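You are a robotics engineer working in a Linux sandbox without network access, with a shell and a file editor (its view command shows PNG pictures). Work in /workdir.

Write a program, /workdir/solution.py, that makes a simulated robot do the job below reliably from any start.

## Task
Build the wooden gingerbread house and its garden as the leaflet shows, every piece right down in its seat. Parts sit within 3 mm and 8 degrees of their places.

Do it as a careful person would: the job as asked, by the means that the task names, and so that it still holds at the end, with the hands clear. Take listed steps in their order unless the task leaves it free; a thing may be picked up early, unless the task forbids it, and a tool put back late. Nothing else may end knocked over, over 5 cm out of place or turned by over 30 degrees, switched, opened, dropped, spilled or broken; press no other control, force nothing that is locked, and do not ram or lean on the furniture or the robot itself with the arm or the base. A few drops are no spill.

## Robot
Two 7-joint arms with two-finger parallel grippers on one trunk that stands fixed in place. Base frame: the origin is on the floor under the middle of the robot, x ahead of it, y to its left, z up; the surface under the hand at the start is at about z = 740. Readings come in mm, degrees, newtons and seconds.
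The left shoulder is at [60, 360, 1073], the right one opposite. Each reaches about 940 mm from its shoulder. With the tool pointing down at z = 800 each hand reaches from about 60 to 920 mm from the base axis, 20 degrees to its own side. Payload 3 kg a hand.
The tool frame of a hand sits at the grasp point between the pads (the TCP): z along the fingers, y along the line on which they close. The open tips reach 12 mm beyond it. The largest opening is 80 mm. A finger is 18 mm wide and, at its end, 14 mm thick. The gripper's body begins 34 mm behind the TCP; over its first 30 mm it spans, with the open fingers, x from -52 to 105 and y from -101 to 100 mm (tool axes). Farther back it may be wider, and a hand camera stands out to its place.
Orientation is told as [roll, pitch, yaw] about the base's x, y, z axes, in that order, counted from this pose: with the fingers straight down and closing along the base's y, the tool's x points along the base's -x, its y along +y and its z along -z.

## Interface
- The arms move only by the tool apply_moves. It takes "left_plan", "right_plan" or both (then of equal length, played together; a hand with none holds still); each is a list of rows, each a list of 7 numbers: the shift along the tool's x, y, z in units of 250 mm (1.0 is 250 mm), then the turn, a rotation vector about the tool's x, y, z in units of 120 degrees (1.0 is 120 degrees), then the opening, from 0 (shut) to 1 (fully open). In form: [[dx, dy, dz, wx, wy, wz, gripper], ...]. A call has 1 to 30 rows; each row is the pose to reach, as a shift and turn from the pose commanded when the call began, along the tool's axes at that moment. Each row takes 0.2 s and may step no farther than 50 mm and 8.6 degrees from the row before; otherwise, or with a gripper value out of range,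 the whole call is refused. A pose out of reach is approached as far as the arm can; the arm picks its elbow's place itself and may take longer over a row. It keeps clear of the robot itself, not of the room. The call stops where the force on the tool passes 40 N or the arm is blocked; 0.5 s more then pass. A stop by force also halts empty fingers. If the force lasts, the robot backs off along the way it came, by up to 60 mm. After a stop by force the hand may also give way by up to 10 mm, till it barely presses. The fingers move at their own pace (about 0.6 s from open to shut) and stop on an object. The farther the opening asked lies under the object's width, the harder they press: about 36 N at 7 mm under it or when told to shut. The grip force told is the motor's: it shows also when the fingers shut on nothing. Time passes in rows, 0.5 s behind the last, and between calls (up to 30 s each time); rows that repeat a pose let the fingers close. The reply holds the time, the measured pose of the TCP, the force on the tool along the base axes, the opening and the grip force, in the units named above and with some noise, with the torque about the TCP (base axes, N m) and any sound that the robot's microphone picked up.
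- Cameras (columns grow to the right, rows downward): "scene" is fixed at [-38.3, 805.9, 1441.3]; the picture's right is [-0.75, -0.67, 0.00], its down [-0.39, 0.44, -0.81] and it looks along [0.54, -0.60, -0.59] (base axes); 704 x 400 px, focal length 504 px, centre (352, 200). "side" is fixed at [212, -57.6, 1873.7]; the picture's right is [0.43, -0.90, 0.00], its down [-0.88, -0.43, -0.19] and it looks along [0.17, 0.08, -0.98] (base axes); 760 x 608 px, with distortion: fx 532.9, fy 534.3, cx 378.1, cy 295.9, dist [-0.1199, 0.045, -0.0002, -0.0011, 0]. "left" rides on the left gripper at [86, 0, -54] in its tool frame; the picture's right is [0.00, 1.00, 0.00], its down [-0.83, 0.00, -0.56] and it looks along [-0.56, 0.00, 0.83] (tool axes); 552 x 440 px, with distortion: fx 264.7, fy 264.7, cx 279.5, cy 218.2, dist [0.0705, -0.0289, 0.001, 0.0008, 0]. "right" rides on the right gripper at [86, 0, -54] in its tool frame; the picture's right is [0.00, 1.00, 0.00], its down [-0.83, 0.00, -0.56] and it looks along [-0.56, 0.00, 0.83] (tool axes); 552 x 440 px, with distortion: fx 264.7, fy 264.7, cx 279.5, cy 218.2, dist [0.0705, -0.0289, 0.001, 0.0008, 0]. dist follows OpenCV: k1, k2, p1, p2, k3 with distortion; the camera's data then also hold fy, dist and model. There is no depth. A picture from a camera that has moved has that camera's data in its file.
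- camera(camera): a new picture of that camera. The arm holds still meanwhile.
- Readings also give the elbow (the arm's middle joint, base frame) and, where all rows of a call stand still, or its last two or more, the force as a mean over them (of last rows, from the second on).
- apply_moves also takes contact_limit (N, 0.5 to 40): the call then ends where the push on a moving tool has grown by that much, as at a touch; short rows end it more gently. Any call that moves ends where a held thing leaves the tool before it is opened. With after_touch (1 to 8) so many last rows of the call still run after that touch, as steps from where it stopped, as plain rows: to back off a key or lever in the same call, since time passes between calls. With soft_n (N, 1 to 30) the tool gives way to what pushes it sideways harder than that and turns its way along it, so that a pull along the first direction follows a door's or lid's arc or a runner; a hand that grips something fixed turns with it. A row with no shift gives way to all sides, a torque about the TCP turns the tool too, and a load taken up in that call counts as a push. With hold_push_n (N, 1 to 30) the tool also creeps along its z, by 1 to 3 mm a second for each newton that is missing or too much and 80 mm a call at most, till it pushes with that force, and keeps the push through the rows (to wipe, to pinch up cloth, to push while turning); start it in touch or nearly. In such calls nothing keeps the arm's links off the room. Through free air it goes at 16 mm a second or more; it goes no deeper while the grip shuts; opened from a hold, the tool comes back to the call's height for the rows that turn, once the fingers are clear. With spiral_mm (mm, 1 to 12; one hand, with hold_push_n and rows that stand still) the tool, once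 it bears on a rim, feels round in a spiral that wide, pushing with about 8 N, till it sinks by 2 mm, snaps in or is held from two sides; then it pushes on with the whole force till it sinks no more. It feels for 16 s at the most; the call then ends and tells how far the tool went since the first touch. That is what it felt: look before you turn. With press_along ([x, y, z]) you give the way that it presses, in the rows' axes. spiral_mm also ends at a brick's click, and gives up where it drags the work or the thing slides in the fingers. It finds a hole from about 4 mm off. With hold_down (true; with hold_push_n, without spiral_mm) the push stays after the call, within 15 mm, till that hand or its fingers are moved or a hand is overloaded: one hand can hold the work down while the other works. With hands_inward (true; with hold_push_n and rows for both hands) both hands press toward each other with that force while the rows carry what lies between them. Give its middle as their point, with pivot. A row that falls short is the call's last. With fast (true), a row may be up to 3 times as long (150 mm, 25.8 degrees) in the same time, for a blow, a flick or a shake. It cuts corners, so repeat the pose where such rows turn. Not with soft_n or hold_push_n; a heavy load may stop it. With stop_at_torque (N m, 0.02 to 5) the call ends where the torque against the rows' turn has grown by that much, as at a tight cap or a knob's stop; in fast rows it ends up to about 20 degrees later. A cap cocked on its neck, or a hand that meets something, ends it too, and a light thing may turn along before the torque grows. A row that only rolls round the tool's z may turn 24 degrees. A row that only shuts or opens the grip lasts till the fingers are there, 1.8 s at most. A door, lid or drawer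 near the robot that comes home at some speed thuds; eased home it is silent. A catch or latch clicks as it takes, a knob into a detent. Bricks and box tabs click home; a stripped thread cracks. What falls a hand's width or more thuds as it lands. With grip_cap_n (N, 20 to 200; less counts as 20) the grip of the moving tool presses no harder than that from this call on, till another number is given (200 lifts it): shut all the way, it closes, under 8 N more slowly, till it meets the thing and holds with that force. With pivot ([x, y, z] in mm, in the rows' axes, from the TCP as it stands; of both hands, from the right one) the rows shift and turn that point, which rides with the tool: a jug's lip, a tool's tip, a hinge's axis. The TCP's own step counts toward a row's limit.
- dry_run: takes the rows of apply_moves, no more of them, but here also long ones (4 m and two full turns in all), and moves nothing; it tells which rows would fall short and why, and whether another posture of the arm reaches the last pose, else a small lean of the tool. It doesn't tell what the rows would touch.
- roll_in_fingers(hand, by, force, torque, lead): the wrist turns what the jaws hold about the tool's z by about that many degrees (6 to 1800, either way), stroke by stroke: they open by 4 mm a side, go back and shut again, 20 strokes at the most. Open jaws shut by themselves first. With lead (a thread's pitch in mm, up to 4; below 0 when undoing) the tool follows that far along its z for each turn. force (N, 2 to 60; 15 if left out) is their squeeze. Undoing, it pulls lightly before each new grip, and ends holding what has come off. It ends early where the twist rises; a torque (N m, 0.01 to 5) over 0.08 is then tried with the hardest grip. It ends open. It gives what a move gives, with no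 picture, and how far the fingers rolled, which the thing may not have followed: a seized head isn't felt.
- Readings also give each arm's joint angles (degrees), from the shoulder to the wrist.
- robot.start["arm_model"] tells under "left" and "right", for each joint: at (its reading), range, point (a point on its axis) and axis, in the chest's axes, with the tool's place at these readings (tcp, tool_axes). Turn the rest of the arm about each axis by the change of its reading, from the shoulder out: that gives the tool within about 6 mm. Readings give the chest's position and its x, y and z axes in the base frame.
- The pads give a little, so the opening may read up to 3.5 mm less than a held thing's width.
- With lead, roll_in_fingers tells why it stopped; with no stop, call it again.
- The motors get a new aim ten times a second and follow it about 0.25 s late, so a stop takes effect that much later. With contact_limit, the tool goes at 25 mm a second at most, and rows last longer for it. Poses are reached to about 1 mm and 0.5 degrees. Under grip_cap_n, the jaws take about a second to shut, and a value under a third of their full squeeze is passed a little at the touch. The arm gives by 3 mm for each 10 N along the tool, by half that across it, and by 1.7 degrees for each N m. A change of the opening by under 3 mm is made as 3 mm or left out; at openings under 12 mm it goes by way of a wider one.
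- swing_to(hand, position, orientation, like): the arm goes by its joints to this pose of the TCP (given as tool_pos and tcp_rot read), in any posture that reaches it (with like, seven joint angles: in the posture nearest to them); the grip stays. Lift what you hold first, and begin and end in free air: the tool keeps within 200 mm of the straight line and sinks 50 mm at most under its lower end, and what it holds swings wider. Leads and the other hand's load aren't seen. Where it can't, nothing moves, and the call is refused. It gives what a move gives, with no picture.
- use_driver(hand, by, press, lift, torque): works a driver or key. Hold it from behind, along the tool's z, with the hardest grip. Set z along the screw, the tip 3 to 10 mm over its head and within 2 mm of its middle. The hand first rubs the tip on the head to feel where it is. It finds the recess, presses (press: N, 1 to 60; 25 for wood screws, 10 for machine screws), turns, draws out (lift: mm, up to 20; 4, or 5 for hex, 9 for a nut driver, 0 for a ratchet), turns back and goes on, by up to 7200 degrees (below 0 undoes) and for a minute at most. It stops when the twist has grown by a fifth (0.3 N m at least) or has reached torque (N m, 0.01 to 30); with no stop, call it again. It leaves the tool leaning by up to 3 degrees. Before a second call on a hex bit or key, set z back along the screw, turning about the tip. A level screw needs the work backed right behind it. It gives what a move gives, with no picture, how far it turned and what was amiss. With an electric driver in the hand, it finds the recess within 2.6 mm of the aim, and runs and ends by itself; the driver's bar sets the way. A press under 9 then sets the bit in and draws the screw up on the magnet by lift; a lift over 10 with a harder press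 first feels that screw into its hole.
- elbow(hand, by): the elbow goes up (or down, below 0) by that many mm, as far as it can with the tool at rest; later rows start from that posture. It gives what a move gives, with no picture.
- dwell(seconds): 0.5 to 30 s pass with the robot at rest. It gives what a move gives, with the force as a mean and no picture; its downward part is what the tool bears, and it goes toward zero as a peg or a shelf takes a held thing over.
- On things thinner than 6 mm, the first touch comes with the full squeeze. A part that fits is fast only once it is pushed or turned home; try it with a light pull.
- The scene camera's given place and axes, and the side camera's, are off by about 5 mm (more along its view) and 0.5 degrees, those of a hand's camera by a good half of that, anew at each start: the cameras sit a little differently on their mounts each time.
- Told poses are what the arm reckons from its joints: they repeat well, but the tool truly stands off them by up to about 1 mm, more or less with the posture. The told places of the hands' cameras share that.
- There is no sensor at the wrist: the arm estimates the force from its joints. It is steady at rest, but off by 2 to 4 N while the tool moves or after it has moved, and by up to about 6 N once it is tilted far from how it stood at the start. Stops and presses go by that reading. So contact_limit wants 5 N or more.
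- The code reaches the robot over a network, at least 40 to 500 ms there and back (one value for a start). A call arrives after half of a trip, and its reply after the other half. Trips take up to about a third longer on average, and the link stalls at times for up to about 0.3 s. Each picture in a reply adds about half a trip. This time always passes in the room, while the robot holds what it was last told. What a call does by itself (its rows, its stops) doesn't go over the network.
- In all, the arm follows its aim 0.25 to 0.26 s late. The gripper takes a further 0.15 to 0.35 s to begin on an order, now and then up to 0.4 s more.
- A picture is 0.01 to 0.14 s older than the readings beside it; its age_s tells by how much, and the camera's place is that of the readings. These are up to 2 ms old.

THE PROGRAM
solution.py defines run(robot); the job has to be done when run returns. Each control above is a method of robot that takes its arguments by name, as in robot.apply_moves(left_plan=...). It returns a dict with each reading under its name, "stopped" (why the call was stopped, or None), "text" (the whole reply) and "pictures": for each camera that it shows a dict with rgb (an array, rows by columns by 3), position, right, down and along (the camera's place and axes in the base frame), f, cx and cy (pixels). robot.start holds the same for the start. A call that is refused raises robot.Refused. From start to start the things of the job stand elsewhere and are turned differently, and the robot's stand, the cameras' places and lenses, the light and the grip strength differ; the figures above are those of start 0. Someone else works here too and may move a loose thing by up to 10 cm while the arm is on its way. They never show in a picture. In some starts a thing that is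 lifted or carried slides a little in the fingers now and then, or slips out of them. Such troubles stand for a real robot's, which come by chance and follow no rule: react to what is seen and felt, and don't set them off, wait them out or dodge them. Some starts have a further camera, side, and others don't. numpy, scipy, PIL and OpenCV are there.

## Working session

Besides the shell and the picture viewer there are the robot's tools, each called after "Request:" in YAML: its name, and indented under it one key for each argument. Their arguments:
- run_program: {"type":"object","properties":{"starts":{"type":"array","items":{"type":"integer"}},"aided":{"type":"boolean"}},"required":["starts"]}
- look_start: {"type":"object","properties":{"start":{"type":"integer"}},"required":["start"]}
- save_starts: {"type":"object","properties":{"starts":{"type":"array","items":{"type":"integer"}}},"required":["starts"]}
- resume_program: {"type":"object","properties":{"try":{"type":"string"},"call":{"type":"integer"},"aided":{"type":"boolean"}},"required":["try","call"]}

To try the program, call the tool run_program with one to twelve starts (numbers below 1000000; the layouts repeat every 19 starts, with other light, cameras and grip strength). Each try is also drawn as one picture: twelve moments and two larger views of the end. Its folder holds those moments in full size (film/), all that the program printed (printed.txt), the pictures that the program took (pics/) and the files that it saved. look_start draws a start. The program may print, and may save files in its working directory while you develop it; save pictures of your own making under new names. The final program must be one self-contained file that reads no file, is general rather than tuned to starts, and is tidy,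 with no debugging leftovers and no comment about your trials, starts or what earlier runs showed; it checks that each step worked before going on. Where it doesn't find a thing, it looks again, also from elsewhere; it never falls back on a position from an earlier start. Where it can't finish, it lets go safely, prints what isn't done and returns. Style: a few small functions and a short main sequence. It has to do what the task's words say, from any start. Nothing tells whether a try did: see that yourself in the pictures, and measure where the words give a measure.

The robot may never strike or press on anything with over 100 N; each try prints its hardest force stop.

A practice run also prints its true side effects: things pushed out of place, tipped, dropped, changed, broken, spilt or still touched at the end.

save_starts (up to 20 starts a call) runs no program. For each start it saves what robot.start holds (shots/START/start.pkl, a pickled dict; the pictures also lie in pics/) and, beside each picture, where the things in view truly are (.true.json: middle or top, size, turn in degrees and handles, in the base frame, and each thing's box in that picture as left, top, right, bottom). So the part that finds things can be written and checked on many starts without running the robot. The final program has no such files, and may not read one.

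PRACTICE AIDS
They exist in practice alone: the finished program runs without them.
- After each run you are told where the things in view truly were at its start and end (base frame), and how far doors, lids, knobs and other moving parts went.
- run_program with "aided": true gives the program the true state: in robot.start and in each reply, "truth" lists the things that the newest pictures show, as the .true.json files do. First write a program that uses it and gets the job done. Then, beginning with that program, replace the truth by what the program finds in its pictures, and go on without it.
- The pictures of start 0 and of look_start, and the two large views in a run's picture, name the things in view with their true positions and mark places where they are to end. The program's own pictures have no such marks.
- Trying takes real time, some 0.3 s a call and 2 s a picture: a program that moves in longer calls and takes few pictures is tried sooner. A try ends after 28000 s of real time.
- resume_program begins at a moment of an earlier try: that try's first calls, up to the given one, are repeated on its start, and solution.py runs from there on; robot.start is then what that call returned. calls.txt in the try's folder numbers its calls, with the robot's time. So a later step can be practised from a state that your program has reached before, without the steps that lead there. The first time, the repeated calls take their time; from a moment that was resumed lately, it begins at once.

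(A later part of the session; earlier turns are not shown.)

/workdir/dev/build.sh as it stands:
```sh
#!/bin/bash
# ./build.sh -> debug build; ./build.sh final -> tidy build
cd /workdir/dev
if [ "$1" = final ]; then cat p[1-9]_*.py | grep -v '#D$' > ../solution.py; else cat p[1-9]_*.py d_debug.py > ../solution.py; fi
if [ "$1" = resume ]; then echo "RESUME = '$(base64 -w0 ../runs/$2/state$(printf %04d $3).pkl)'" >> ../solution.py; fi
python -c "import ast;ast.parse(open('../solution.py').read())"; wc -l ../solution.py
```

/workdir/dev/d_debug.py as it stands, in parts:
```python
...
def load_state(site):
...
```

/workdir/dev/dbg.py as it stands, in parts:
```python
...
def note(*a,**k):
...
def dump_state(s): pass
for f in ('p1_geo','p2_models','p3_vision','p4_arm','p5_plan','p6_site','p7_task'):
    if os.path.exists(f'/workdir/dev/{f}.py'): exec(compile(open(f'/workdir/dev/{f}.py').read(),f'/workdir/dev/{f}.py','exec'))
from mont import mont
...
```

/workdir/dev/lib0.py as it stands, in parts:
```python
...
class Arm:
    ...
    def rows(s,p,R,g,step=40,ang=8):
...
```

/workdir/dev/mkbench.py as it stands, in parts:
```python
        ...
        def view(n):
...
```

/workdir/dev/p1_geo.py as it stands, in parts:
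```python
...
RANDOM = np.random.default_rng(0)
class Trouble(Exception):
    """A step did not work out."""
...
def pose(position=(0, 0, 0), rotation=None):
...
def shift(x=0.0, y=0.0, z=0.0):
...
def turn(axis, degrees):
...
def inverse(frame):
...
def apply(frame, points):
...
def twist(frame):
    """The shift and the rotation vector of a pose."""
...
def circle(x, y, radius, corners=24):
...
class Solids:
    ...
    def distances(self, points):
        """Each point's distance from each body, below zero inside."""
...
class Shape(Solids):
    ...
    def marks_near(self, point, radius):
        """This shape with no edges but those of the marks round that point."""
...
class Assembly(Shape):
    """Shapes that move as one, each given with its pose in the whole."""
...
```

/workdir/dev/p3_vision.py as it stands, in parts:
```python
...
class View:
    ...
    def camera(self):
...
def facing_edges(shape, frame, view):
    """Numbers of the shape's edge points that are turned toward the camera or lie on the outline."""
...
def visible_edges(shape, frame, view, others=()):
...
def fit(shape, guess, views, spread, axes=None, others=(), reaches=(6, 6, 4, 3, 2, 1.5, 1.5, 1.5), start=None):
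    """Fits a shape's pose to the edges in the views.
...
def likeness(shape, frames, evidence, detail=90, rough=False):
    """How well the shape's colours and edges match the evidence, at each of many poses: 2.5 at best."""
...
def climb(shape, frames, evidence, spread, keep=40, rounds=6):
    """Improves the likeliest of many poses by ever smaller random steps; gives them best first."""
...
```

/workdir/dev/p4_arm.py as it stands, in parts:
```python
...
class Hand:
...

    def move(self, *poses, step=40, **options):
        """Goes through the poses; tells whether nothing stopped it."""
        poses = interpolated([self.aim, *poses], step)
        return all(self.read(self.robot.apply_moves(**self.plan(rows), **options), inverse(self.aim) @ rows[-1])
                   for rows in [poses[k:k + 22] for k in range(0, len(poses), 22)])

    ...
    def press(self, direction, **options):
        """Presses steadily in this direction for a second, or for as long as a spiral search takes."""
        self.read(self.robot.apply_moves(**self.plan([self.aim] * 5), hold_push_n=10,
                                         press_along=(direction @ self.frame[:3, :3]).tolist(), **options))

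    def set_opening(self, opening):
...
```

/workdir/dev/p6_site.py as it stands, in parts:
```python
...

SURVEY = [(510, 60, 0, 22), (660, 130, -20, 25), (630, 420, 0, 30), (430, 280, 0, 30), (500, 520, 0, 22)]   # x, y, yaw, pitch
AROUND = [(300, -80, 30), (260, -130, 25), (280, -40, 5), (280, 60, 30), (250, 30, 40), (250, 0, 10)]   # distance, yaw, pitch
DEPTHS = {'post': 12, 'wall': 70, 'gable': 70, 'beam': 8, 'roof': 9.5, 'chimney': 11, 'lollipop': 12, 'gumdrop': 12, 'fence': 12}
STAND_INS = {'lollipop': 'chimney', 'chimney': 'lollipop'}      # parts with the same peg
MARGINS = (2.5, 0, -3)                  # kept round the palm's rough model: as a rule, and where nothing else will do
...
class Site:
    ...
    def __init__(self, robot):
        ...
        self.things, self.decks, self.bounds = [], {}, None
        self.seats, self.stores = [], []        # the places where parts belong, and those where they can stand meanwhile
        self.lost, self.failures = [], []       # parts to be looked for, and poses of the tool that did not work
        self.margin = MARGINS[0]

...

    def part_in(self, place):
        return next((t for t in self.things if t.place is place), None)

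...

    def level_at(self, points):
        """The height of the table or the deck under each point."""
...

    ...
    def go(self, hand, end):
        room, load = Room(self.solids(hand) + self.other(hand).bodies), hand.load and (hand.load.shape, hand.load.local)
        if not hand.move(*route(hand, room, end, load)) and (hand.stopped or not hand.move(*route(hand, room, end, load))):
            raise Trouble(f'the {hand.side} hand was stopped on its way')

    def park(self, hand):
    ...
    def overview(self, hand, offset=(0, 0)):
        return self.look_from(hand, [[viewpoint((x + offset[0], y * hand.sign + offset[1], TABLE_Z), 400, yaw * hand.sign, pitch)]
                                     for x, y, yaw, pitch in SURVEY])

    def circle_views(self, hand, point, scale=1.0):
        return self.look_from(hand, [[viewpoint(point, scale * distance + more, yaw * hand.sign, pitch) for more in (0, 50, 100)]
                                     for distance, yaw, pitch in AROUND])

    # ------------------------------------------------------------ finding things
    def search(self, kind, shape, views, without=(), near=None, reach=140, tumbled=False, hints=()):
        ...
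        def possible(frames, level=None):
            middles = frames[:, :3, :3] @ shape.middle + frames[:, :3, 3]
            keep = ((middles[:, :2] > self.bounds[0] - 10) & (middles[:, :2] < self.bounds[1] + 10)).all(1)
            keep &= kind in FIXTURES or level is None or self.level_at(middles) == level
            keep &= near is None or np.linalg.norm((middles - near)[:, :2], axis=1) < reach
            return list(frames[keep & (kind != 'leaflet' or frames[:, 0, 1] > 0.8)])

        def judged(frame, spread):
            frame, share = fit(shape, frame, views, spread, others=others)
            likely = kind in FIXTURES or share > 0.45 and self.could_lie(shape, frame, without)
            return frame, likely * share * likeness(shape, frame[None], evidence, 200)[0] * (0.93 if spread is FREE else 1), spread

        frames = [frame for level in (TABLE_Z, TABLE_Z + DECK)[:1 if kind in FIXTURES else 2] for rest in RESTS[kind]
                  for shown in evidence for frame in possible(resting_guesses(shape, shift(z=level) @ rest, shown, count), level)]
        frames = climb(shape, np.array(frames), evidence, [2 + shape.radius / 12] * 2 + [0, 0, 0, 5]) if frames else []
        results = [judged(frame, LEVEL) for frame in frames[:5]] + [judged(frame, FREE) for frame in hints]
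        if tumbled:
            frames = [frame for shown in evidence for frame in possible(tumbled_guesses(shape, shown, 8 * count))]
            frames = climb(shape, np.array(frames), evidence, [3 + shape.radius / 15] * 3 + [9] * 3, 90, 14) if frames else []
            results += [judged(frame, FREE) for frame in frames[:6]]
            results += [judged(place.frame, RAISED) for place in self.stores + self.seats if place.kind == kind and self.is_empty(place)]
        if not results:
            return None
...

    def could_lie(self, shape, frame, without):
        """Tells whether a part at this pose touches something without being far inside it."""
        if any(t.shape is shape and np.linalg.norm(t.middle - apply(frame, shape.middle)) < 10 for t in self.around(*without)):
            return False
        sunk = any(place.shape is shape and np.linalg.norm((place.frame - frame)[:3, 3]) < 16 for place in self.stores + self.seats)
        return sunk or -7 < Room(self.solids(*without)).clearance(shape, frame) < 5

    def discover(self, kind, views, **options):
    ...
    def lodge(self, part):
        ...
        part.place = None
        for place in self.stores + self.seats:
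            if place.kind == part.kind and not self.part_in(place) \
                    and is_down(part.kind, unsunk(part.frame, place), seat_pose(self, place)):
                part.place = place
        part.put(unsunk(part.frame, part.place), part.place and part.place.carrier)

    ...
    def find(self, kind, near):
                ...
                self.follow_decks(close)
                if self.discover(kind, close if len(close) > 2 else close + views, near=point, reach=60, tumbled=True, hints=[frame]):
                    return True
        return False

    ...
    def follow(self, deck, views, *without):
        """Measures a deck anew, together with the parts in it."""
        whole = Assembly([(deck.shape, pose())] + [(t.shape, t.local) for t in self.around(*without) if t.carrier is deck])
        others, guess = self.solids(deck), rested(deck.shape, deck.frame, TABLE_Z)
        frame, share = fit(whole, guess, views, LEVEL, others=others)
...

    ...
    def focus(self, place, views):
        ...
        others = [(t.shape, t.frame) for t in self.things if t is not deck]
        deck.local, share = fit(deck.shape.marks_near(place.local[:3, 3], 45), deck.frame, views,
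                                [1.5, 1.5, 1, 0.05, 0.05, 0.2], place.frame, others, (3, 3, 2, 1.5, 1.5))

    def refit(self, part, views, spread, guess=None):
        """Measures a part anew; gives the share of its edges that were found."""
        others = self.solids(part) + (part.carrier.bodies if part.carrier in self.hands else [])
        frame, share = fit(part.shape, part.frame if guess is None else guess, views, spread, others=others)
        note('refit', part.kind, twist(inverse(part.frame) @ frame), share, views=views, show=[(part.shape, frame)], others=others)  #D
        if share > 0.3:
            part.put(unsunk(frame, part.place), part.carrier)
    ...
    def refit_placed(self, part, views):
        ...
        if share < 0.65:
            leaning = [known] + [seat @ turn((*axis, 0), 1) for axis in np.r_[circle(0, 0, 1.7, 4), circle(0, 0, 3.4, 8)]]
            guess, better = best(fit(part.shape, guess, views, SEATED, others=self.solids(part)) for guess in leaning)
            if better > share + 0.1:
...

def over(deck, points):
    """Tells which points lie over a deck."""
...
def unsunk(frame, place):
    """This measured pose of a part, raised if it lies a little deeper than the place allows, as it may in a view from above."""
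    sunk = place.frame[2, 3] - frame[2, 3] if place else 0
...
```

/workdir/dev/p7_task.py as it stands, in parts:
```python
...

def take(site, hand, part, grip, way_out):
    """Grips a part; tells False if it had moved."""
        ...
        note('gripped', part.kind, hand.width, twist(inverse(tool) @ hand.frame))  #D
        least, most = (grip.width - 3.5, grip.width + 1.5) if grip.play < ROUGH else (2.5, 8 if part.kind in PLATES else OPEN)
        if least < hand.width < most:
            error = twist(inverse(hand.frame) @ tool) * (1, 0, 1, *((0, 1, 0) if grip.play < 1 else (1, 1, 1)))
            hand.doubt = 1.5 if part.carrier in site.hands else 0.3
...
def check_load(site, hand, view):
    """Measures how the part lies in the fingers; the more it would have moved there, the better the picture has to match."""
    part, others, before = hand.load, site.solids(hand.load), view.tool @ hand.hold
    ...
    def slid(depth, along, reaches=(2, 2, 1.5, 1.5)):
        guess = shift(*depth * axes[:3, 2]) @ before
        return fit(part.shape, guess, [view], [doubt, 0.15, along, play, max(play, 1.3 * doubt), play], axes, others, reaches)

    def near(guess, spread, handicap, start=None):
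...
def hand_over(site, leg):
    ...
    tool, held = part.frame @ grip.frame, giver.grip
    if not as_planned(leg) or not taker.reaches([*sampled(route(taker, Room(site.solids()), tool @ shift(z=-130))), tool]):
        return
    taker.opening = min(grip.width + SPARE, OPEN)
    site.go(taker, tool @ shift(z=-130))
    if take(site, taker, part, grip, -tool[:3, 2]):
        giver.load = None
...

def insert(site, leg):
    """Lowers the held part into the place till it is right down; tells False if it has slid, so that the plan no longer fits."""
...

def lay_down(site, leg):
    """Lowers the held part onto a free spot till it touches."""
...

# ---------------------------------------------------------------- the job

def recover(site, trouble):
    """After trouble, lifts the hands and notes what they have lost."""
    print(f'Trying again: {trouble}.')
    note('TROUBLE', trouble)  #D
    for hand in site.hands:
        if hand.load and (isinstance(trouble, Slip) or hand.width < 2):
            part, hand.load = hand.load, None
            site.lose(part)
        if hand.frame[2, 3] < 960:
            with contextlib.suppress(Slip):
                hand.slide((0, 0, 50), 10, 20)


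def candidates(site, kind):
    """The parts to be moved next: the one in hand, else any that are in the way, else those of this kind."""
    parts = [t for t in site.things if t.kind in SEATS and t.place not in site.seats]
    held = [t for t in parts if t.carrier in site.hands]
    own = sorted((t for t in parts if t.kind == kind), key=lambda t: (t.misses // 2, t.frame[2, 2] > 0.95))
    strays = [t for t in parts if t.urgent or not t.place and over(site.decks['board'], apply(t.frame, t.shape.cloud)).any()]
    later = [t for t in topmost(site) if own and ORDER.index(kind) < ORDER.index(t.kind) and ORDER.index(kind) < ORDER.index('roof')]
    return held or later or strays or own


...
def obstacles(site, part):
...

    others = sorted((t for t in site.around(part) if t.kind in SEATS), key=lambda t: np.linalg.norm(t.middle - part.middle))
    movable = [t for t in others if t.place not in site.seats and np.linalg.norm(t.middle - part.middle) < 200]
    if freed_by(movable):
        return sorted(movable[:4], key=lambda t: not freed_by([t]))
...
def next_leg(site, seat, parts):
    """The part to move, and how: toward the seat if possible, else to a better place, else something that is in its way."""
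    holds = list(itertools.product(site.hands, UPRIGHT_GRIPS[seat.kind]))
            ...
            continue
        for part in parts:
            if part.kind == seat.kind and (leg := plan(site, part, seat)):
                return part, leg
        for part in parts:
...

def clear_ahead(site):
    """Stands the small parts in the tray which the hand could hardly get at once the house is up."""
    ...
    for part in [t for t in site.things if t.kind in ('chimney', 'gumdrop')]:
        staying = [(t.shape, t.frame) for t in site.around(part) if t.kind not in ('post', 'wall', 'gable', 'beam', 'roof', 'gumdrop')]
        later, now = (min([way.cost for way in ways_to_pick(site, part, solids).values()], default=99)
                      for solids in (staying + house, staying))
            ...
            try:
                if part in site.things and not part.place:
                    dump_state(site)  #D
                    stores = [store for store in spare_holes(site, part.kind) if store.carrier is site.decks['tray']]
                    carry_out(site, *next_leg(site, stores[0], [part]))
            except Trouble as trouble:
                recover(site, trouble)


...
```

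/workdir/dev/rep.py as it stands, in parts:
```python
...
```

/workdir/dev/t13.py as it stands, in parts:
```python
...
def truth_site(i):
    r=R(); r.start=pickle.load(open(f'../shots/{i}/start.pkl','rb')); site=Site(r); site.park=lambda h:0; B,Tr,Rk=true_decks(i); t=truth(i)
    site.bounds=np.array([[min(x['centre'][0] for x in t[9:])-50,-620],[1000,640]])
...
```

```bash
cd /workdir/dev; python - <<'E'
from rep import rep
rep('p6_site.py',
"""SURVEY = [(510, 60, 0, 22), (660, 130, -20, 25), (630, 420, 0, 30), (430, 280, 0, 30), (500, 520, 0, 22)]   # x, y, yaw, pitch
AROUND = [(300, -80, 30), (260, -130, 25), (280, -40, 5), (280, 60, 30), (250, 30, 40), (250, 0, 10)]   # distance, yaw, pitch
DEPTHS = {'post': 12, 'wall': 70, 'gable': 70, 'beam': 8, 'roof': 9.5, 'chimney': 11, 'lollipop': 12, 'gumdrop': 12, 'fence': 12}
""","""SURVEY = [      # the left hand's views of the table: x, y, yaw and pitch
    (510, 60, 0, 22), (660, 130, -20, 25), (630, 420, 0, 30), (430, 280, 0, 30), (500, 520, 0, 22)]
AROUND = [      # its views of a point: distance, yaw and pitch
    (300, -80, 30), (260, -130, 25), (280, -40, 5), (280, 60, 30), (250, 30, 40), (250, 0, 10)]
DEPTHS = {**dict.fromkeys(SEATS, 12), 'wall': 70, 'gable': 70, 'beam': 8, 'roof': 9.5, 'chimney': 11}
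""",
"""        self.seats, self.stores = [], []        # the places where parts belong, and those where they can stand meanwhile
""","""        self.seats, self.stores = [], []        # the places where parts belong, and those where they can wait
""",
"""    def level_at(self, points):""","""    def on_table(self, points, border):
        return ((points[..., :2] > self.bounds[0] + border) & (points[..., :2] < self.bounds[1] - border)).all(-1)

    def level_at(self, points):""",
"""        if not hand.move(*route(hand, room, end, load)) and (hand.stopped or not hand.move(*route(hand, room, end, load))):
            raise Trouble(f'the {hand.side} hand was stopped on its way')
""","""        for _ in range(2):
            if hand.move(*route(hand, room, end, load)):
                return
            if hand.stopped:
                break
        raise Trouble(f'the {hand.side} hand was stopped on its way')
""",
"""        return self.look_from(hand, [[viewpoint((x + offset[0], y * hand.sign + offset[1], TABLE_Z), 400, yaw * hand.sign, pitch)]
                                     for x, y, yaw, pitch in SURVEY])
""","""        aside = shift(*offset)
        return self.look_from(hand, [[aside @ viewpoint((x, y * hand.sign, TABLE_Z), 400, yaw * hand.sign, pitch)]
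                                     for x, y, yaw, pitch in SURVEY])
""",
"""yaw * hand.sign, pitch) for more in (0, 50, 100)]
                                     for distance, yaw, pitch in AROUND])
""","""yaw * hand.sign, pitch)
                                      for more in (0, 50, 100)] for distance, yaw, pitch in AROUND])
""",
"""            keep = ((middles[:, :2] > self.bounds[0] - 10) & (middles[:, :2] < self.bounds[1] + 10)).all(1)
            keep &= kind in FIXTURES or level is None or self.level_at(middles) == level
""","""            keep = self.on_table(middles, -10) & (kind in FIXTURES or level is None or self.level_at(middles) == level)
""",
"""            return frame, likely * share * likeness(shape, frame[None], evidence, 200)[0] * (0.93 if spread is FREE else 1), spread
""","""            score = likely * share * likeness(shape, frame[None], evidence, 200)[0]
            return frame, score * (0.93 if spread is FREE else 1), spread
""",
"""        frames = [frame for level in (TABLE_Z, TABLE_Z + DECK)[:1 if kind in FIXTURES else 2] for rest in RESTS[kind]
                  for shown in evidence for frame in possible(resting_guesses(shape, shift(z=level) @ rest, shown, count), level)]
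        frames = climb(shape, np.array(frames), evidence, [2 + shape.radius / 12] * 2 + [0, 0, 0, 5]) if frames else []
""","""        levels = [TABLE_Z] if kind in FIXTURES else [TABLE_Z, TABLE_Z + DECK]
        frames = [frame for level, rest, shown in itertools.product(levels, RESTS[kind], evidence)
                  for frame in possible(resting_guesses(shape, shift(z=level) @ rest, shown, count), level)]
        frames = frames and climb(shape, np.array(frames), evidence, [2 + shape.radius / 12] * 2 + [0, 0, 0, 5])
""",
"""            frames = climb(shape, np.array(frames), evidence, [3 + shape.radius / 15] * 3 + [9] * 3, 90, 14) if frames else []
""","""            frames = frames and climb(shape, np.array(frames), evidence, [3 + shape.radius / 15] * 3 + [9] * 3, 90, 14)
""",
"""            results += [judged(place.frame, RAISED) for place in self.stores + self.seats if place.kind == kind and self.is_empty(place)]
""","""            results += [judged(place.frame, RAISED) for place in self.places(kind) if self.is_empty(place)]
""",
"""        if any(t.shape is shape and np.linalg.norm(t.middle - apply(frame, shape.middle)) < 10 for t in self.around(*without)):
            return False
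        sunk = any(place.shape is shape and np.linalg.norm((place.frame - frame)[:3, 3]) < 16 for place in self.stores + self.seats)
        return sunk or -7 < Room(self.solids(*without)).clearance(shape, frame) < 5
""","""        middle = apply(frame, SHAPES[kind].middle)
        if any(t.kind == kind and np.linalg.norm(t.middle - middle) < 10 for t in self.around(*without)):
            return False
        sunk = any(np.linalg.norm((place.frame - frame)[:3, 3]) < 16 for place in self.places(kind))
        return sunk or -7 < Room(self.solids(*without)).clearance(SHAPES[kind], frame) < 5
""",
"def could_lie(self, shape, frame, without)","def could_lie(self, kind, frame, without)",
"self.could_lie(shape, frame, without)","self.could_lie(kind, frame, without)",
"""    def part_in(self, place):""","""    def places(self, kind):
        return [place for place in self.stores + self.seats if place.kind == kind]

    def part_in(self, place):""",
"""        for place in self.stores + self.seats:
            if place.kind == part.kind and not self.part_in(place) \\
                    and is_down(part.kind, unsunk(part.frame, place), seat_pose(self, place)):
""","""        for place in self.places(part.kind):
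            if not self.part_in(place) and is_down(part.kind, unsunk(part.frame, place), seat_pose(self, place)):
""",
"""                if self.discover(kind, close if len(close) > 2 else close + views, near=point, reach=60, tumbled=True, hints=[frame]):
""","""                close += views * (len(close) < 3)
                if self.discover(kind, close, near=point, reach=60, tumbled=True, hints=[frame]):
""",
"""        whole = Assembly([(deck.shape, pose())] + [(t.shape, t.local) for t in self.around(*without) if t.carrier is deck])
""","""        stock = [(t.shape, t.local) for t in self.around(*without) if t.carrier is deck]
        whole = Assembly([(deck.shape, pose()), *stock])
""",
"""        deck.local, share = fit(deck.shape.marks_near(place.local[:3, 3], 45), deck.frame, views,
                                [1.5, 1.5, 1, 0.05, 0.05, 0.2], place.frame, others, (3, 3, 2, 1.5, 1.5))
""","""        deck.local, _ = fit(deck.shape.marks_near(place.local[:3, 3], 45), deck.frame, views,
                            [1.5, 1.5, 1, 0.05, 0.05, 0.2], place.frame, others, (3, 3, 2, 1.5, 1.5))
""",
"""            leaning = [known] + [seat @ turn((*axis, 0), 1) for axis in np.r_[circle(0, 0, 1.7, 4), circle(0, 0, 3.4, 8)]]
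""","""            leans = np.r_[circle(0, 0, 1.7, 4), circle(0, 0, 3.4, 8)]
            leaning = [known] + [seat @ turn((*lean, 0), 1) for lean in leans]
""",
"""            others = self.solids(part)
            showing = [view for view in views if np.linalg.norm(view.camera[:3, 3] - part.middle) < 380
                       and len(visible_edges(part.shape, part.frame, view, others)) > 0.4 * len(facing_edges(part.shape, part.frame, view))]
""","""            showing = [view for view in views if shows_well(view, part, self.solids(part))]
""",
"""def over(deck, points):""","""def shows_well(view, part, others):
    if np.linalg.norm(view.camera[:3, 3] - part.middle) >= 380:
        return False
    facing = facing_edges(part.shape, part.frame, view)
    return len(visible_edges(part.shape, part.frame, view, others)) > 0.4 * len(facing)


def over(deck, points):""",
"""This measured pose of a part, raised if it lies a little deeper than the place allows, as it may in a view from above.""",
"""Raises a measured pose that lies a little deeper than the place allows, as it may in a view from above.""")

rep('p7_task.py',
"""        least, most = (grip.width - 3.5, grip.width + 1.5) if grip.play < ROUGH else (2.5, 8 if part.kind in PLATES else OPEN)
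        if least < hand.width < most:
""","""        if grip.width - 3.5 < hand.width < grip.width + 1.5 if grip.play < ROUGH else \\
                2.5 < hand.width < (8 if part.kind in PLATES else OPEN):
""" if 0 else """        if is_held(part, grip, hand.width):
""",
"""def take(site, hand""","""def is_held(part, grip, width):
    \"\"\"Tells by the opening whether the fingers have closed on this part, and on nothing else.\"\"\"
    if grip.play < ROUGH:
        return grip.width - 3.5 < width < grip.width + 1.5
    return 2.5 < width < (8 if part.kind in PLATES else OPEN)


def take(site, hand""",
"""Measures how the part lies in the fingers; the more it would have moved there, the better the picture has to match.""",
"""Measures how the part lies in the fingers; the more it would have moved, the better the picture has to match.""",
"""        guess = shift(*depth * axes[:3, 2]) @ before
        return fit(part.shape, guess, [view], [doubt, 0.15, along, play, max(play, 1.3 * doubt), play], axes, others, reaches)
""","""        spread = [doubt, 0.15, along, play, max(play, 1.3 * doubt), play]
        return fit(part.shape, shift(*depth * axes[:3, 2]) @ before, [view], spread, axes, others, reaches)
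""",
"""    if not as_planned(leg) or not taker.reaches([*sampled(route(taker, Room(site.solids()), tool @ shift(z=-130))), tool]):
        return
    taker.opening = min(grip.width + SPARE, OPEN)
    site.go(taker, tool @ shift(z=-130))
""","""    ahead = tool @ shift(z=-130)
    if not as_planned(leg) or not taker.reaches([*sampled(route(taker, Room(site.solids()), ahead)), tool]):
        return
    taker.opening = min(grip.width + SPARE, OPEN)
    site.go(taker, ahead)
""",
"""    strays = [t for t in parts if t.urgent or not t.place and over(site.decks['board'], apply(t.frame, t.shape.cloud)).any()]
    later = [t for t in topmost(site) if own and ORDER.index(kind) < ORDER.index(t.kind) and ORDER.index(kind) < ORDER.index('roof')]
""","""    strays = [t for t in parts if t.urgent
              or not t.place and over(site.decks['board'], apply(t.frame, t.shape.cloud)).any()]
    later = [t for t in topmost(site) if own and ORDER.index(kind) < min(ORDER.index(t.kind), ORDER.index('roof'))]
""",
"""    others = sorted((t for t in site.around(part) if t.kind in SEATS), key=lambda t: np.linalg.norm(t.middle - part.middle))
    movable = [t for t in others if t.place not in site.seats and np.linalg.norm(t.middle - part.middle) < 200]
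""","""    distances = {t: np.linalg.norm(t.middle - part.middle) for t in site.around(part) if t.kind in SEATS}
    others = sorted(distances, key=distances.get)
    movable = [t for t in others if t.place not in site.seats and distances[t] < 200]
""",
"""The part to move, and how: toward the seat if possible, else to a better place, else something that is in its way.""",
"""The part to move, and how: toward the seat if possible, else to a better place, else what is in its way.""",
"""        for part in parts:
            if part.place not in site.stores and (leg := plan_away(site, part, part.kind != seat.kind) or plan_drag(site, part)):
""","""        for part in [part for part in parts if part.place not in site.stores]:
            if leg := plan_away(site, part, part.kind != seat.kind) or plan_drag(site, part):
""",
"""        staying = [(t.shape, t.frame) for t in site.around(part) if t.kind not in ('post', 'wall', 'gable', 'beam', 'roof', 'gumdrop')]
""","""        staying = [(t.shape, t.frame) for t in site.around(part) if t.kind not in (*ORDER[:5], 'gumdrop')]
""",
"""            try:
                if part in site.things and not part.place:
                    dump_state(site)  #D
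                    stores = [store for store in spare_holes(site, part.kind) if store.carrier is site.decks['tray']]
                    carry_out""","""            stores = [store for store in spare_holes(site, part.kind) if store.carrier is site.decks['tray']]
            try:
                if stores and part in site.things and not part.place:
                    dump_state(site)  #D
                    carry_out""")
s=open('p7_task.py').read()
a,b=s.index("def insert("),s.index("def lay_down(")
s=s[:a]+'''def height_over(site, part, place):
    return (part.frame - seat_pose(site, place))[:3, 3] @ place.way_out


def descend(site, hand, place):
    """Lowers the held part along the place's axis till it touches something; slowly at the rim and at the bottom."""
    for level, step in ((place.depth + 3, 3), (place.depth - 6, 1.5), (4, 5), (-10, 1.5)):
        way = height_over(site, hand.load, place) - level
        if way > 2 and not hand.slide(-way * place.way_out, step, 9):
            break


def push_home(site, leg, spiral):
    """Lowers the held part, presses and feels round if it stops short; tells whether it has gone in."""
    hand, part, place = leg.hand, leg.hand.load, leg.place
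    descend(site, hand, place)
    note('pushed', part.kind, height_over(site, part, place) < 1.8, twist(inverse(seat_pose(site, place) @ leg.end.twin) @ part.frame))  #D
    for options in ({}, {'spiral_mm': spiral})[:2 if spiral else 1]:
        before = height_over(site, part, place)
        if before > 1.8 + SHORT * (place in site.stores):
            hand.press(-place.way_out, **options)
            note('felt', part.kind, twist(inverse(seat_pose(site, place) @ leg.end.twin) @ part.frame))  #D
            if 1.8 < height_over(site, part, place) < before - 2:
                descend(site, hand, place)
    if hand.grip.play > 1:
        check_load(site, hand, hand.look())
    upright = part.frame[:3, 2] @ place.frame[:3, 2] > np.cos(np.radians(5))
    return upright and height_over(site, part, place) < 0.4 * place.depth


def insert(site, leg):
    """Puts the held part right down into the place; tells False if it has slid, so that the plan no longer fits."""
    hand, part, place, views = leg.hand, leg.hand.load, leg.place, []

    def aim(height):
        return shift(*height * place.way_out) @ seat_pose(site, place) @ leg.end.twin @ inverse(part.local)

    site.travel(hand, aim(place.depth + 55), aim(0))
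    sight(site, hand, place, views)
    for spiral in (0, 4, 4, 6):
        hand.move(aim(place.depth + 12), step=15)
        sight(site, hand, place, views)
        if not as_planned(leg):
            return False
        hand.move(aim(place.depth + 8), step=5)
        if OFFSET and spiral < 6: hand.move(aim(place.depth + 8) @ turn(Z, (a := RANDOM.uniform(0, 360))) @ shift(x=OFFSET) @ turn(Z, -a), step=5)  #D
        if push_home(site, leg, spiral):
            if spiral and bearers_of(site, place):
                hand.move(aim(height_over(site, part, place) + 0.5), step=1, contact_limit=9)
            return True
        hand.slide((place.depth + 4 - height_over(site, part, place)) * place.way_out, 5, 25)
    site.failures += [aim(0)] * 2
    hand.move(aim(place.depth + 30), step=15)
    raise Trouble(f'the {part.kind} does not go in')


'''+s[b:]
open('p7_task.py','w').write(s)
E
for f in p[1-7]_*.py; do awk -v f=$f 'length>120 && !/#D$/ {print f":"NR": "$0}' $f; done; ./build.sh
(OMP_NUM_THREADS=1 python t13.py 3 9 14 > /tmp/new.txt 2>&1 &) ; mkdir -p /tmp/o7 && cp old7/*.py mont.py t13.py /tmp/o7/ && sed 's#/workdir/dev/#/tmp/o7/#g' dbg.py > /tmp/o7/dbg.py && cd /tmp/o7 && sed -i 's#\.\./shots#/workdir/shots#' t13.py && OMP_NUM_THREADS=1 python t13.py 3 9 14; sleep 5; cat /tmp/new.txt
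```

```text
2297 ../solution.py
3 po:r0w20/0 po:r0w20/0 po:r0w20/0 po:r0w20/0 wa:l6w6/-35 wa:l6w6/-35 ga:l0w6/0 ga:l0w6/0 be:l0w14/0(5s) ro:r3w18/15(14s) ro:l3w18/-15(17s) ch:r14w24/71 lo:r0w10/10 lo:r0w10/10 gu:r15w18/0>o>l9w18/40(16s) gu:r15w18/0>o>l10w18/40(15s) gu:r3w18/15(8s) gu:r3w18/15(8s) fe:r6w56/-40 fe:r3w56/-25 103
9 po:l0w20/0 po:r0w20/0 po:r0w20/0 po:r0w20/0 wa:l6w6/-35 wa:l6w6/-35 ga:l0w6/0 ga:l0w6/0 be:l0w14/0 ro:l3w18/15(12s) ro:l3w18/-15(11s) ch:r0w24/0 lo:l1w10/25 lo:r0w10/10 gu:AWAY:FAIL(12s) gu:AWAY:FAIL(13s) gu:AWAY:FAIL(13s) gu:AWAY:FAIL(12s) fe:r7w56/28 fe:r3w56/-25 92
14 po:r0w20/0 po:r0w20/0 po:r0w20/0 po:r0w20/0 wa:l6w6/-35 wa:l6w6/-35 ga:l0w6/0 ga:l0w6/0 be:l1w14/10 ro:r4w18/-40(10s) ro:l3w18/-15(11s) ch:r5w24/10 lo:r0w10/10 lo:r1w10/10 gu:r10w18/37(7s) gu:r10w18/37(7s) gu:r2w18/20(8s) gu:r2w18/20(7s) fe:r4w56/-25 fe:r3w56/-25 63
3 po:r0w20/0 po:r0w20/0 po:r0w20/0 po:r0w20/0 wa:l6w6/-35 wa:l6w6/-35 ga:l0w6/0 ga:l0w6/0 be:l0w14/0 ro:r3w18/15(13s) ro:l3w18/-15(14s) ch:r14w24/71 lo:r0w10/10 lo:r0w10/10 gu:r15w18/0>o>l9w18/40(20s) gu:r15w18/0>o>l10w18/40(14s) gu:r3w18/15(7s) gu:r3w18/15(7s) fe:r6w56/-40 fe:r3w56/-25 92
9 po:l0w20/0 po:r0w20/0 po:r0w20/0 po:r0w20/0 wa:l6w6/-35 wa:l6w6/-35 ga:l0w6/0 ga:l0w6/0 be:l0w14/0 ro:l3w18/15(12s) ro:l3w18/-15(11s) ch:r0w24/0 lo:l1w10/25 lo:r0w10/10 gu:AWAY:FAIL(13s) gu:AWAY:FAIL(13s) gu:AWAY:FAIL(14s) gu:AWAY:FAIL(12s) fe:r7w56/28 fe:r3w56/-25 92
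14 po:r0w20/0 po:r0w20/0 po:r0w20/0 po:r0w20/0 wa:l6w6/-35 wa:l6w6/-35 ga:l0w6/0 ga:l0w6/0 be:l1w14/10 ro:r4w18/-40(12s) ro:l3w18/-15(12s) ch:r5w24/10 lo:r0w10/10 lo:r1w10/10 gu:r10w18/37(7s) gu:r10w18/37(7s) gu:r2w18/20(7s) gu:r2w18/20(7s) fe:r4w56/-25 fe:r3w56/-25 67
```

```bash
cd /workdir/dev; python - <<'E'
from rep import rep
rep('p4_arm.py',
"""    def move(self, *poses, step=40, **options):""","""    def send(self, poses, **options):
        try:
            return self.robot.apply_moves(**self.plan(poses), **options)
        except self.robot.Refused as refusal:
            raise Trouble(f'a move was refused ({refusal})') from refusal

    def move(self, *poses, step=40, **options):""",
"""self.read(self.robot.apply_moves(**self.plan(rows), **options), inverse(self.aim) @ rows[-1])""",
"""self.read(self.send(rows, **options), inverse(self.aim) @ rows[-1])""",
"""        self.read(self.robot.apply_moves(**self.plan([self.aim] * 5), hold_push_n=10,
                                         press_along=(direction @ self.frame[:3, :3]).tolist(), **options))
""","""        along = (direction @ self.frame[:3, :3]).tolist()
        self.read(self.send([self.aim] * 5, hold_push_n=10, press_along=along, **options))
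""")
s=open('p7_task.py').read()
a,b=s.index("def recover("),s.index("def candidates(")
s=s[:a]+'''def recover(site, trouble):
    """After trouble, lifts the hands and notes what they have lost."""
    print(f'Trying again: {trouble}.')
    note('TROUBLE', trouble)  #D
    for hand in site.hands:
        if hand.load and (isinstance(trouble, Slip) or hand.width < 2):
            part, hand.load = hand.load, None
            site.lose(part)
        if hand.frame[2, 3] < 960:
            with contextlib.suppress(Trouble):
                hand.slide((0, 0, 50), 10, 20)


@contextlib.contextmanager
def recovering(site):
    try:
        yield
    except Trouble as trouble:
        recover(site, trouble)


'''+s[b:]
a=s.index("def clear_ahead(")
s=s[:a]+'''def gets_hemmed_in(site, part):
    """Tells whether a part will be much harder to grip where it lies once the house is up."""
    house = [(seat.shape, seat.frame) for seat in site.seats if seat.kind not in ('gumdrop', 'fence')]
    staying = [(t.shape, t.frame) for t in site.around(part) if t.kind not in (*ORDER[:5], 'gumdrop')]
    later, now = (min([way.cost for way in ways_to_pick(site, part, solids).values()], default=99)
                  for solids in (staying + house, staying))
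    note('ahead', part.kind, part.middle, later, now)  #D
    return later > now + 5


def clear_ahead(site):
    """Stands those small parts in the tray that would be hemmed in by the house."""
    with recovering(site):
        site.take_stock()
    for part in [t for t in site.things if t.kind in ('chimney', 'gumdrop')]:
        for _ in range(4 if gets_hemmed_in(site, part) else 0):
            stores = [store for store in spare_holes(site, part.kind) if store.carrier is site.decks['tray']]
            if stores and part in site.things and not part.place:
                dump_state(site)  #D
                with recovering(site):
                    carry_out(site, *next_leg(site, stores[0], [part]))


def empty_seats(site):
    return [seat for seat in site.seats if not site.part_in(seat)]


def inspect(site):
    """Looks the house and the garden over from all sides."""
    board = site.decks['board']
    views = sum((site.circle_views(hand, board.middle + 50 * Z, 1.1) for hand in site.hands), [])
    site.verify(views)


def build(site):
    """Fills the seats in their order, and again any that is found empty later."""
    tries = collections.Counter()
    for _ in range(MOST_STEPS):
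        if not site.lost and not empty_seats(site):
            return
        with recovering(site):
            site.take_stock()
            for seat in empty_seats(site)[:1]:
                tries[seat] += 1
                if tries[seat] > MOST_TRIES:
                    return
                work_on(site, seat)
            if not empty_seats(site):
                inspect(site)


def report(site):
    missing = [seat.kind for seat in empty_seats(site)] if site.seats else ['everything']
    print(f'Not done. Still to be seated: {", ".join(missing)}.' if missing else 'The house and its garden are built.')


def finish(site):
    """Sets down what a hand still holds, and takes both hands away."""
    for hand in site.hands:
        with contextlib.suppress(Trouble):
            if hand.load and (leg := plan_away(site, hand.load)):
                carry_out(site, hand.load, leg)
        with contextlib.suppress(Trouble):
            if hand.load:
                hand.slide((0, 0, TABLE_Z - hand.frame[2, 3]), 5, 8)
                hand.load = None
                hand.set_opening(hand.width + SPARE)
                hand.slide((0, 0, 60), 10, 20)
        with contextlib.suppress(Trouble):
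            site.park(hand)


def run(robot):
    site = Site(robot)
    try:
        if load_state(site): site.survey = site.take_stock; globals()['clear_ahead'] = lambda site: 0  #D
        site.survey()
        clear_ahead(site)
        build(site)
    except Exception as error:      # whatever ends the work, the hands still have to let go safely
        print(f'Stopped: {error}.')
        note(traceback.format_exc())  #D
    report(site)
    finish(site)


'''
s=s.replace('''# ---------------------------------------------------------------- the job

''','''# ---------------------------------------------------------------- the job

MOST_TRIES, MOST_STEPS = 16, 150        # for one seat, and for the whole job


''')
open('p7_task.py','w').write(s)
E
./build.sh final; tail -c 200 ../solution.py | cat -A | tail -5; ./build.sh
```

```text
2216 ../solution.py
        print(f'Stopped: {error}.')$
    report(site)$
    finish(site)$
$
$
2322 ../solution.py
```

Request:
run_program:
  starts: [31,32,33,34]

```text
start 31: the program ran to its end; ended at 1791 s after 1304 calls; force stops 0; side effects: none; picture: runs/028_start31/film.png
truly, at the start (base frame, mm): snowy base board middle [553.0, 68.0, 749.0], turned -90.0 degrees; grooved corner post middle [615.0, -113.0, 787.0], turned -91.0 degrees; grooved corner post middle [614.0, -173.0, 787.0], turned -91.0 degrees; grooved corner post middle [613.0, -233.0, 787.0], turned -91.0 degrees; grooved corner post middle [612.0, -293.0, 787.0], turned -91.0 degrees; window wall middle [571.0, 336.0, 788.0], turned -98.0 degrees; window wall middle [620.0, 330.0, 788.0], turned -98.0 degrees; door gable middle [670.0, 323.0, 809.0], turned -98.0 degrees; door gable middle [719.0, 317.0, 809.0], turned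 -98.0 degrees; white ridge beam middle [393.0, -159.0, 753.0], turned 17.0 degrees; roof panel middle [429.0, 337.0, 756.0], turned -61.0 degrees; roof panel middle [576.0, 579.0, 756.0], turned -52.0 degrees; red chimney middle [558.0, -400.0, 763.0], turned 7.0 degrees; wooden lollipop middle [685.0, -154.0, 791.0], turned -91.0 degrees; wooden lollipop middle [683.0, -254.0, 791.0], turned -91.0 degrees; wooden gumdrop middle [719.0, 39.0, 756.0], turned 95.0 degrees
truly, at the end (base frame, mm): snowy base board middle [553.0, 68.0, 749.0], turned -90.0 degrees; grooved corner post middle [634.0, 123.0, 787.0], turned -91.0 degrees; grooved corner post middle [633.0, 12.0, 787.0], turned -90.0 degrees; grooved corner post middle [543.0, 123.0, 787.0], turned -90.0 degrees; grooved corner post middle [543.0, 13.0, 787.0], turned -90.0 degrees; window wall middle [589.0, 123.0, 801.0], turned 0.0 degrees; window wall middle [589.0, 13.0, 801.0], turned 0.0 degrees; door gable middle [633.0, 67.0, 822.0], turned -90.0 degrees; door gable middle [543.0, 67.0, 822.0], turned -90.0 degrees; white ridge beam middle [587.0, 67.0, 883.0], turned -90.0 degrees; roof panel middle [587.0, 18.0, 868.0], turned -90.0 degrees; roof panel middle [590.0, 117.0, 868.0], turned 90.0 degrees; red chimney middle [587.0, 67.0, 908.0], turned 180.0 degrees; wooden lollipop middle [508.0, 173.0, 791.0], turned -90.0 degrees; wooden lollipop middle [508.0, -38.0, 791.0], turned -90.0 degrees; wooden gumdrop middle [616.0, -247.0, 767.0], turned -36.0 degrees
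Trying again: the right arm has no room to go on.
Trying again: the right hand was stopped on its way.
Trying again: the right hand was stopped on its way.
Trying again: the right hand was stopped on its way.
Trying again: the right hand was stopped on its way.
Trying again: the right hand was stopped on its way.
Trying again: the right hand was stopped on its way.
Trying again: the right hand was stopped on its way.
Trying again: no grip brings the gumdrop any further.
Trying again: no grip brings the gumdrop any further.
Trying again: no grip brings the gumdrop any further.
Trying again: the right hand was stopped on its way.
Trying again: no grip brings the gumdrop any further.
Trying again: no grip brings the gumdrop any further.
Trying again: no grip brings the gumdrop any further.
Trying again: no grip brings the gumdrop any further.
Not done. Still to be seated: gumdrop, gumdrop, gumdrop, fence, fence.

start 32: the program ran to its end; ended at 1227 s after 645 calls; force stops 0; side effects: none; picture: runs/028_start32/film.png
truly, at the start (base frame, mm): snowy base board middle [694.0, 40.0, 749.0], turned -94.0 degrees; grooved corner post middle [652.0, -214.0, 787.0], turned -86.0 degrees; grooved corner post middle [656.0, -273.0, 787.0], turned -86.0 degrees; grooved corner post middle [661.0, -333.0, 787.0], turned -86.0 degrees; grooved corner post middle [665.0, -393.0, 787.0], turned -86.0 degrees; window wall middle [631.0, 312.0, 788.0], turned -96.0 degrees; window wall middle [681.0, 306.0, 788.0], turned -96.0 degrees; door gable middle [731.0, 300.0, 809.0], turned -96.0 degrees; door gable middle [780.0, 295.0, 809.0], turned -96.0 degrees; white ridge beam middle [474.0, 43.0, 753.0], turned 156.0 degrees; roof panel middle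 [493.0, 232.0, 756.0], turned 14.0 degrees; roof panel middle [523.0, 465.0, 756.0], turned -148.0 degrees; red chimney middle [807.0, -196.0, 763.0], turned 120.0 degrees; wooden lollipop middle [725.0, -248.0, 791.0], turned -86.0 degrees; wooden lollipop middle [732.0, -348.0, 791.0], turned -86.0 degrees; wooden gumdrop middle [436.0, -195.0, 756.0], turned -146.0 degrees
truly, at the end (base frame, mm): snowy base board middle [694.0, 40.0, 749.0], turned -94.0 degrees; grooved corner post middle [778.0, 88.0, 787.0], turned -94.0 degrees; grooved corner post middle [769.0, -21.0, 787.0], turned -94.0 degrees; grooved corner post middle [688.0, 96.0, 787.0], turned -94.0 degrees; grooved corner post middle [679.0, -14.0, 787.0], turned -4.0 degrees; window wall middle [733.0, 92.0, 801.0], turned 176.0 degrees; window wall middle [725.0, -18.0, 801.0], turned -4.0 degrees; door gable middle [774.0, 33.0, 822.0], turned -95.0 degrees; door gable middle [684.0, 41.0, 822.0], turned -94.0 degrees; white ridge beam middle [728.0, 37.0, 883.0], turned 85.0 degrees; roof panel middle [725.0, -12.0, 868.0], turned 85.0 degrees; roof panel middle [733.0, 86.0, 868.0], turned 85.0 degrees; red chimney middle [728.0, 37.0, 908.0], turned -5.0 degrees; wooden lollipop middle [656.0, 149.0, 791.0], turned -94.0 degrees; wooden lollipop middle [641.0, -63.0, 791.0], turned 86.0 degrees; wooden gumdrop middle [645.0, 16.0, 762.0], turned -109.0 degrees
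The house and its garden are built.

start 33: the program ran to its end; ended at 1512 s after 783 calls; force stops 0; side effects: none; picture: runs/028_start33/film.png
truly, at the start (base frame, mm): snowy base board middle [681.0, -79.0, 749.0], turned 0.0 degrees; grooved corner post middle [698.0, -275.0, 787.0], turned -90.0 degrees; grooved corner post middle [698.0, -335.0, 787.0], turned -90.0 degrees; grooved corner post middle [698.0, -395.0, 787.0], turned -90.0 degrees; grooved corner post middle [698.0, -455.0, 787.0], turned -90.0 degrees; window wall middle [650.0, 186.0, 788.0], turned -96.0 degrees; window wall middle [700.0, 181.0, 788.0], turned -96.0 degrees; door gable middle [749.0, 176.0, 809.0], turned -96.0 degrees; door gable middle [799.0, 171.0, 809.0], turned -96.0 degrees; white ridge beam middle [497.0, 41.0, 753.0], turned 172.0 degrees; roof panel middle [535.0, 192.0, 756.0], turned 7.0 degrees; roof panel middle [667.0, 371.0, 756.0], turned -147.0 degrees; red chimney middle [843.0, -145.0, 763.0], turned 89.0 degrees; wooden lollipop middle [768.0, -315.0, 791.0], turned -90.0 degrees; wooden lollipop middle [768.0, -415.0, 791.0], turned -90.0 degrees; wooden gumdrop middle [593.0, -539.0, 756.0], turned -16.0 degrees
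truly, at the end (base frame, mm): snowy base board middle [681.0, -79.0, 749.0], turned 0.0 degrees; grooved corner post middle [627.0, 1.0, 787.0], turned 89.0 degrees; grooved corner post middle [737.0, 0.0, 787.0], turned 180.0 degrees; grooved corner post middle [626.0, -89.0, 787.0], turned 180.0 degrees; grooved corner post middle [736.0, -90.0, 787.0], turned 89.0 degrees; window wall middle [626.0, -44.0, 801.0], turned -91.0 degrees; window wall middle [736.0, -44.0, 801.0], turned -90.0 degrees; door gable middle [682.0, 1.0, 822.0], turned 0.0 degrees; door gable middle [681.0, -89.0, 822.0], turned 0.0 degrees; white ridge beam middle [681.0, -44.0, 883.0], turned 0.0 degrees; roof panel middle [731.0, -44.0, 868.0], turned 0.0 degrees; roof panel middle [632.0, -43.0, 868.0], turned 180.0 degrees; red chimney middle [682.0, -45.0, 908.0], turned -180.0 degrees; wooden lollipop middle [575.0, -124.0, 791.0], turned 0.0 degrees; wooden lollipop middle [787.0, -125.0, 791.0], turned 180.0 degrees; wooden gumdrop middle [707.0, -163.0, 762.0], turned 135.0 degrees
Trying again: the gumdrop is not where it was.
The house and its garden are built.

start 34: the program ran to its end; ended at 1298 s after 635 calls; force stops 0; side effects: none; picture: runs/028_start34/film.png
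truly, at the start (base frame, mm): snowy base board middle [619.0, 53.0, 749.0], turned -100.0 degrees; grooved corner post middle [599.0, -181.0, 787.0], turned -90.0 degrees; grooved corner post middle [599.0, -241.0, 787.0], turned -90.0 degrees; grooved corner post middle [599.0, -301.0, 787.0], turned -90.0 degrees; grooved corner post middle [599.0, -361.0, 787.0], turned -90.0 degrees; window wall middle [589.0, 379.0, 788.0], turned -122.0 degrees; window wall middle [631.0, 353.0, 788.0], turned -122.0 degrees; door gable middle [673.0, 326.0, 809.0], turned -122.0 degrees; door gable middle [715.0, 299.0, 809.0], turned -122.0 degrees; white ridge beam middle [439.0, 108.0, 753.0], turned -21.0 degrees; roof panel middle [448.0, 293.0, 756.0], turned -165.0 degrees; roof panel middle [434.0, 449.0, 756.0], turned 1.0 degrees; red chimney middle [390.0, -235.0, 763.0], turned -44.0 degrees; wooden lollipop middle [669.0, -221.0, 791.0], turned -90.0 degrees; wooden lollipop middle [669.0, -321.0, 791.0], turned -90.0 degrees; wooden gumdrop middle [395.0, -286.0, 756.0], turned -2.0 degrees
truly, at the end (base frame, mm): snowy base board middle [619.0, 53.0, 749.0], turned -100.0 degrees; grooved corner post middle [708.0, 93.0, 787.0], turned 170.0 degrees; grooved corner post middle [688.0, -15.0, 787.0], turned -100.0 degrees; grooved corner post middle [619.0, 109.0, 787.0], turned -100.0 degrees; grooved corner post middle [600.0, 1.0, 787.0], turned -100.0 degrees; window wall middle [664.0, 101.0, 801.0], turned 170.0 degrees; window wall middle [644.0, -7.0, 801.0], turned -10.0 degrees; door gable middle [698.0, 40.0, 822.0], turned -100.0 degrees; door gable middle [609.0, 56.0, 822.0], turned -100.0 degrees; white ridge beam middle [653.0, 48.0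, 883.0], turned -100.0 degrees; roof panel middle [663.0, 96.0, 868.0], turned -100.0 degrees; roof panel middle [645.0, -1.0, 868.0], turned -100.0 degrees; red chimney middle [654.0, 48.0, 908.0], turned -10.0 degrees; wooden lollipop middle [594.0, 165.0, 791.0], turned -100.0 degrees; wooden lollipop middle [556.0, -43.0, 791.0], turned -101.0 degrees; wooden gumdrop middle [533.0, 41.0, 762.0], turned -41.0 degrees
Trying again: the right arm has no room to go on.
The house and its garden are built.
```

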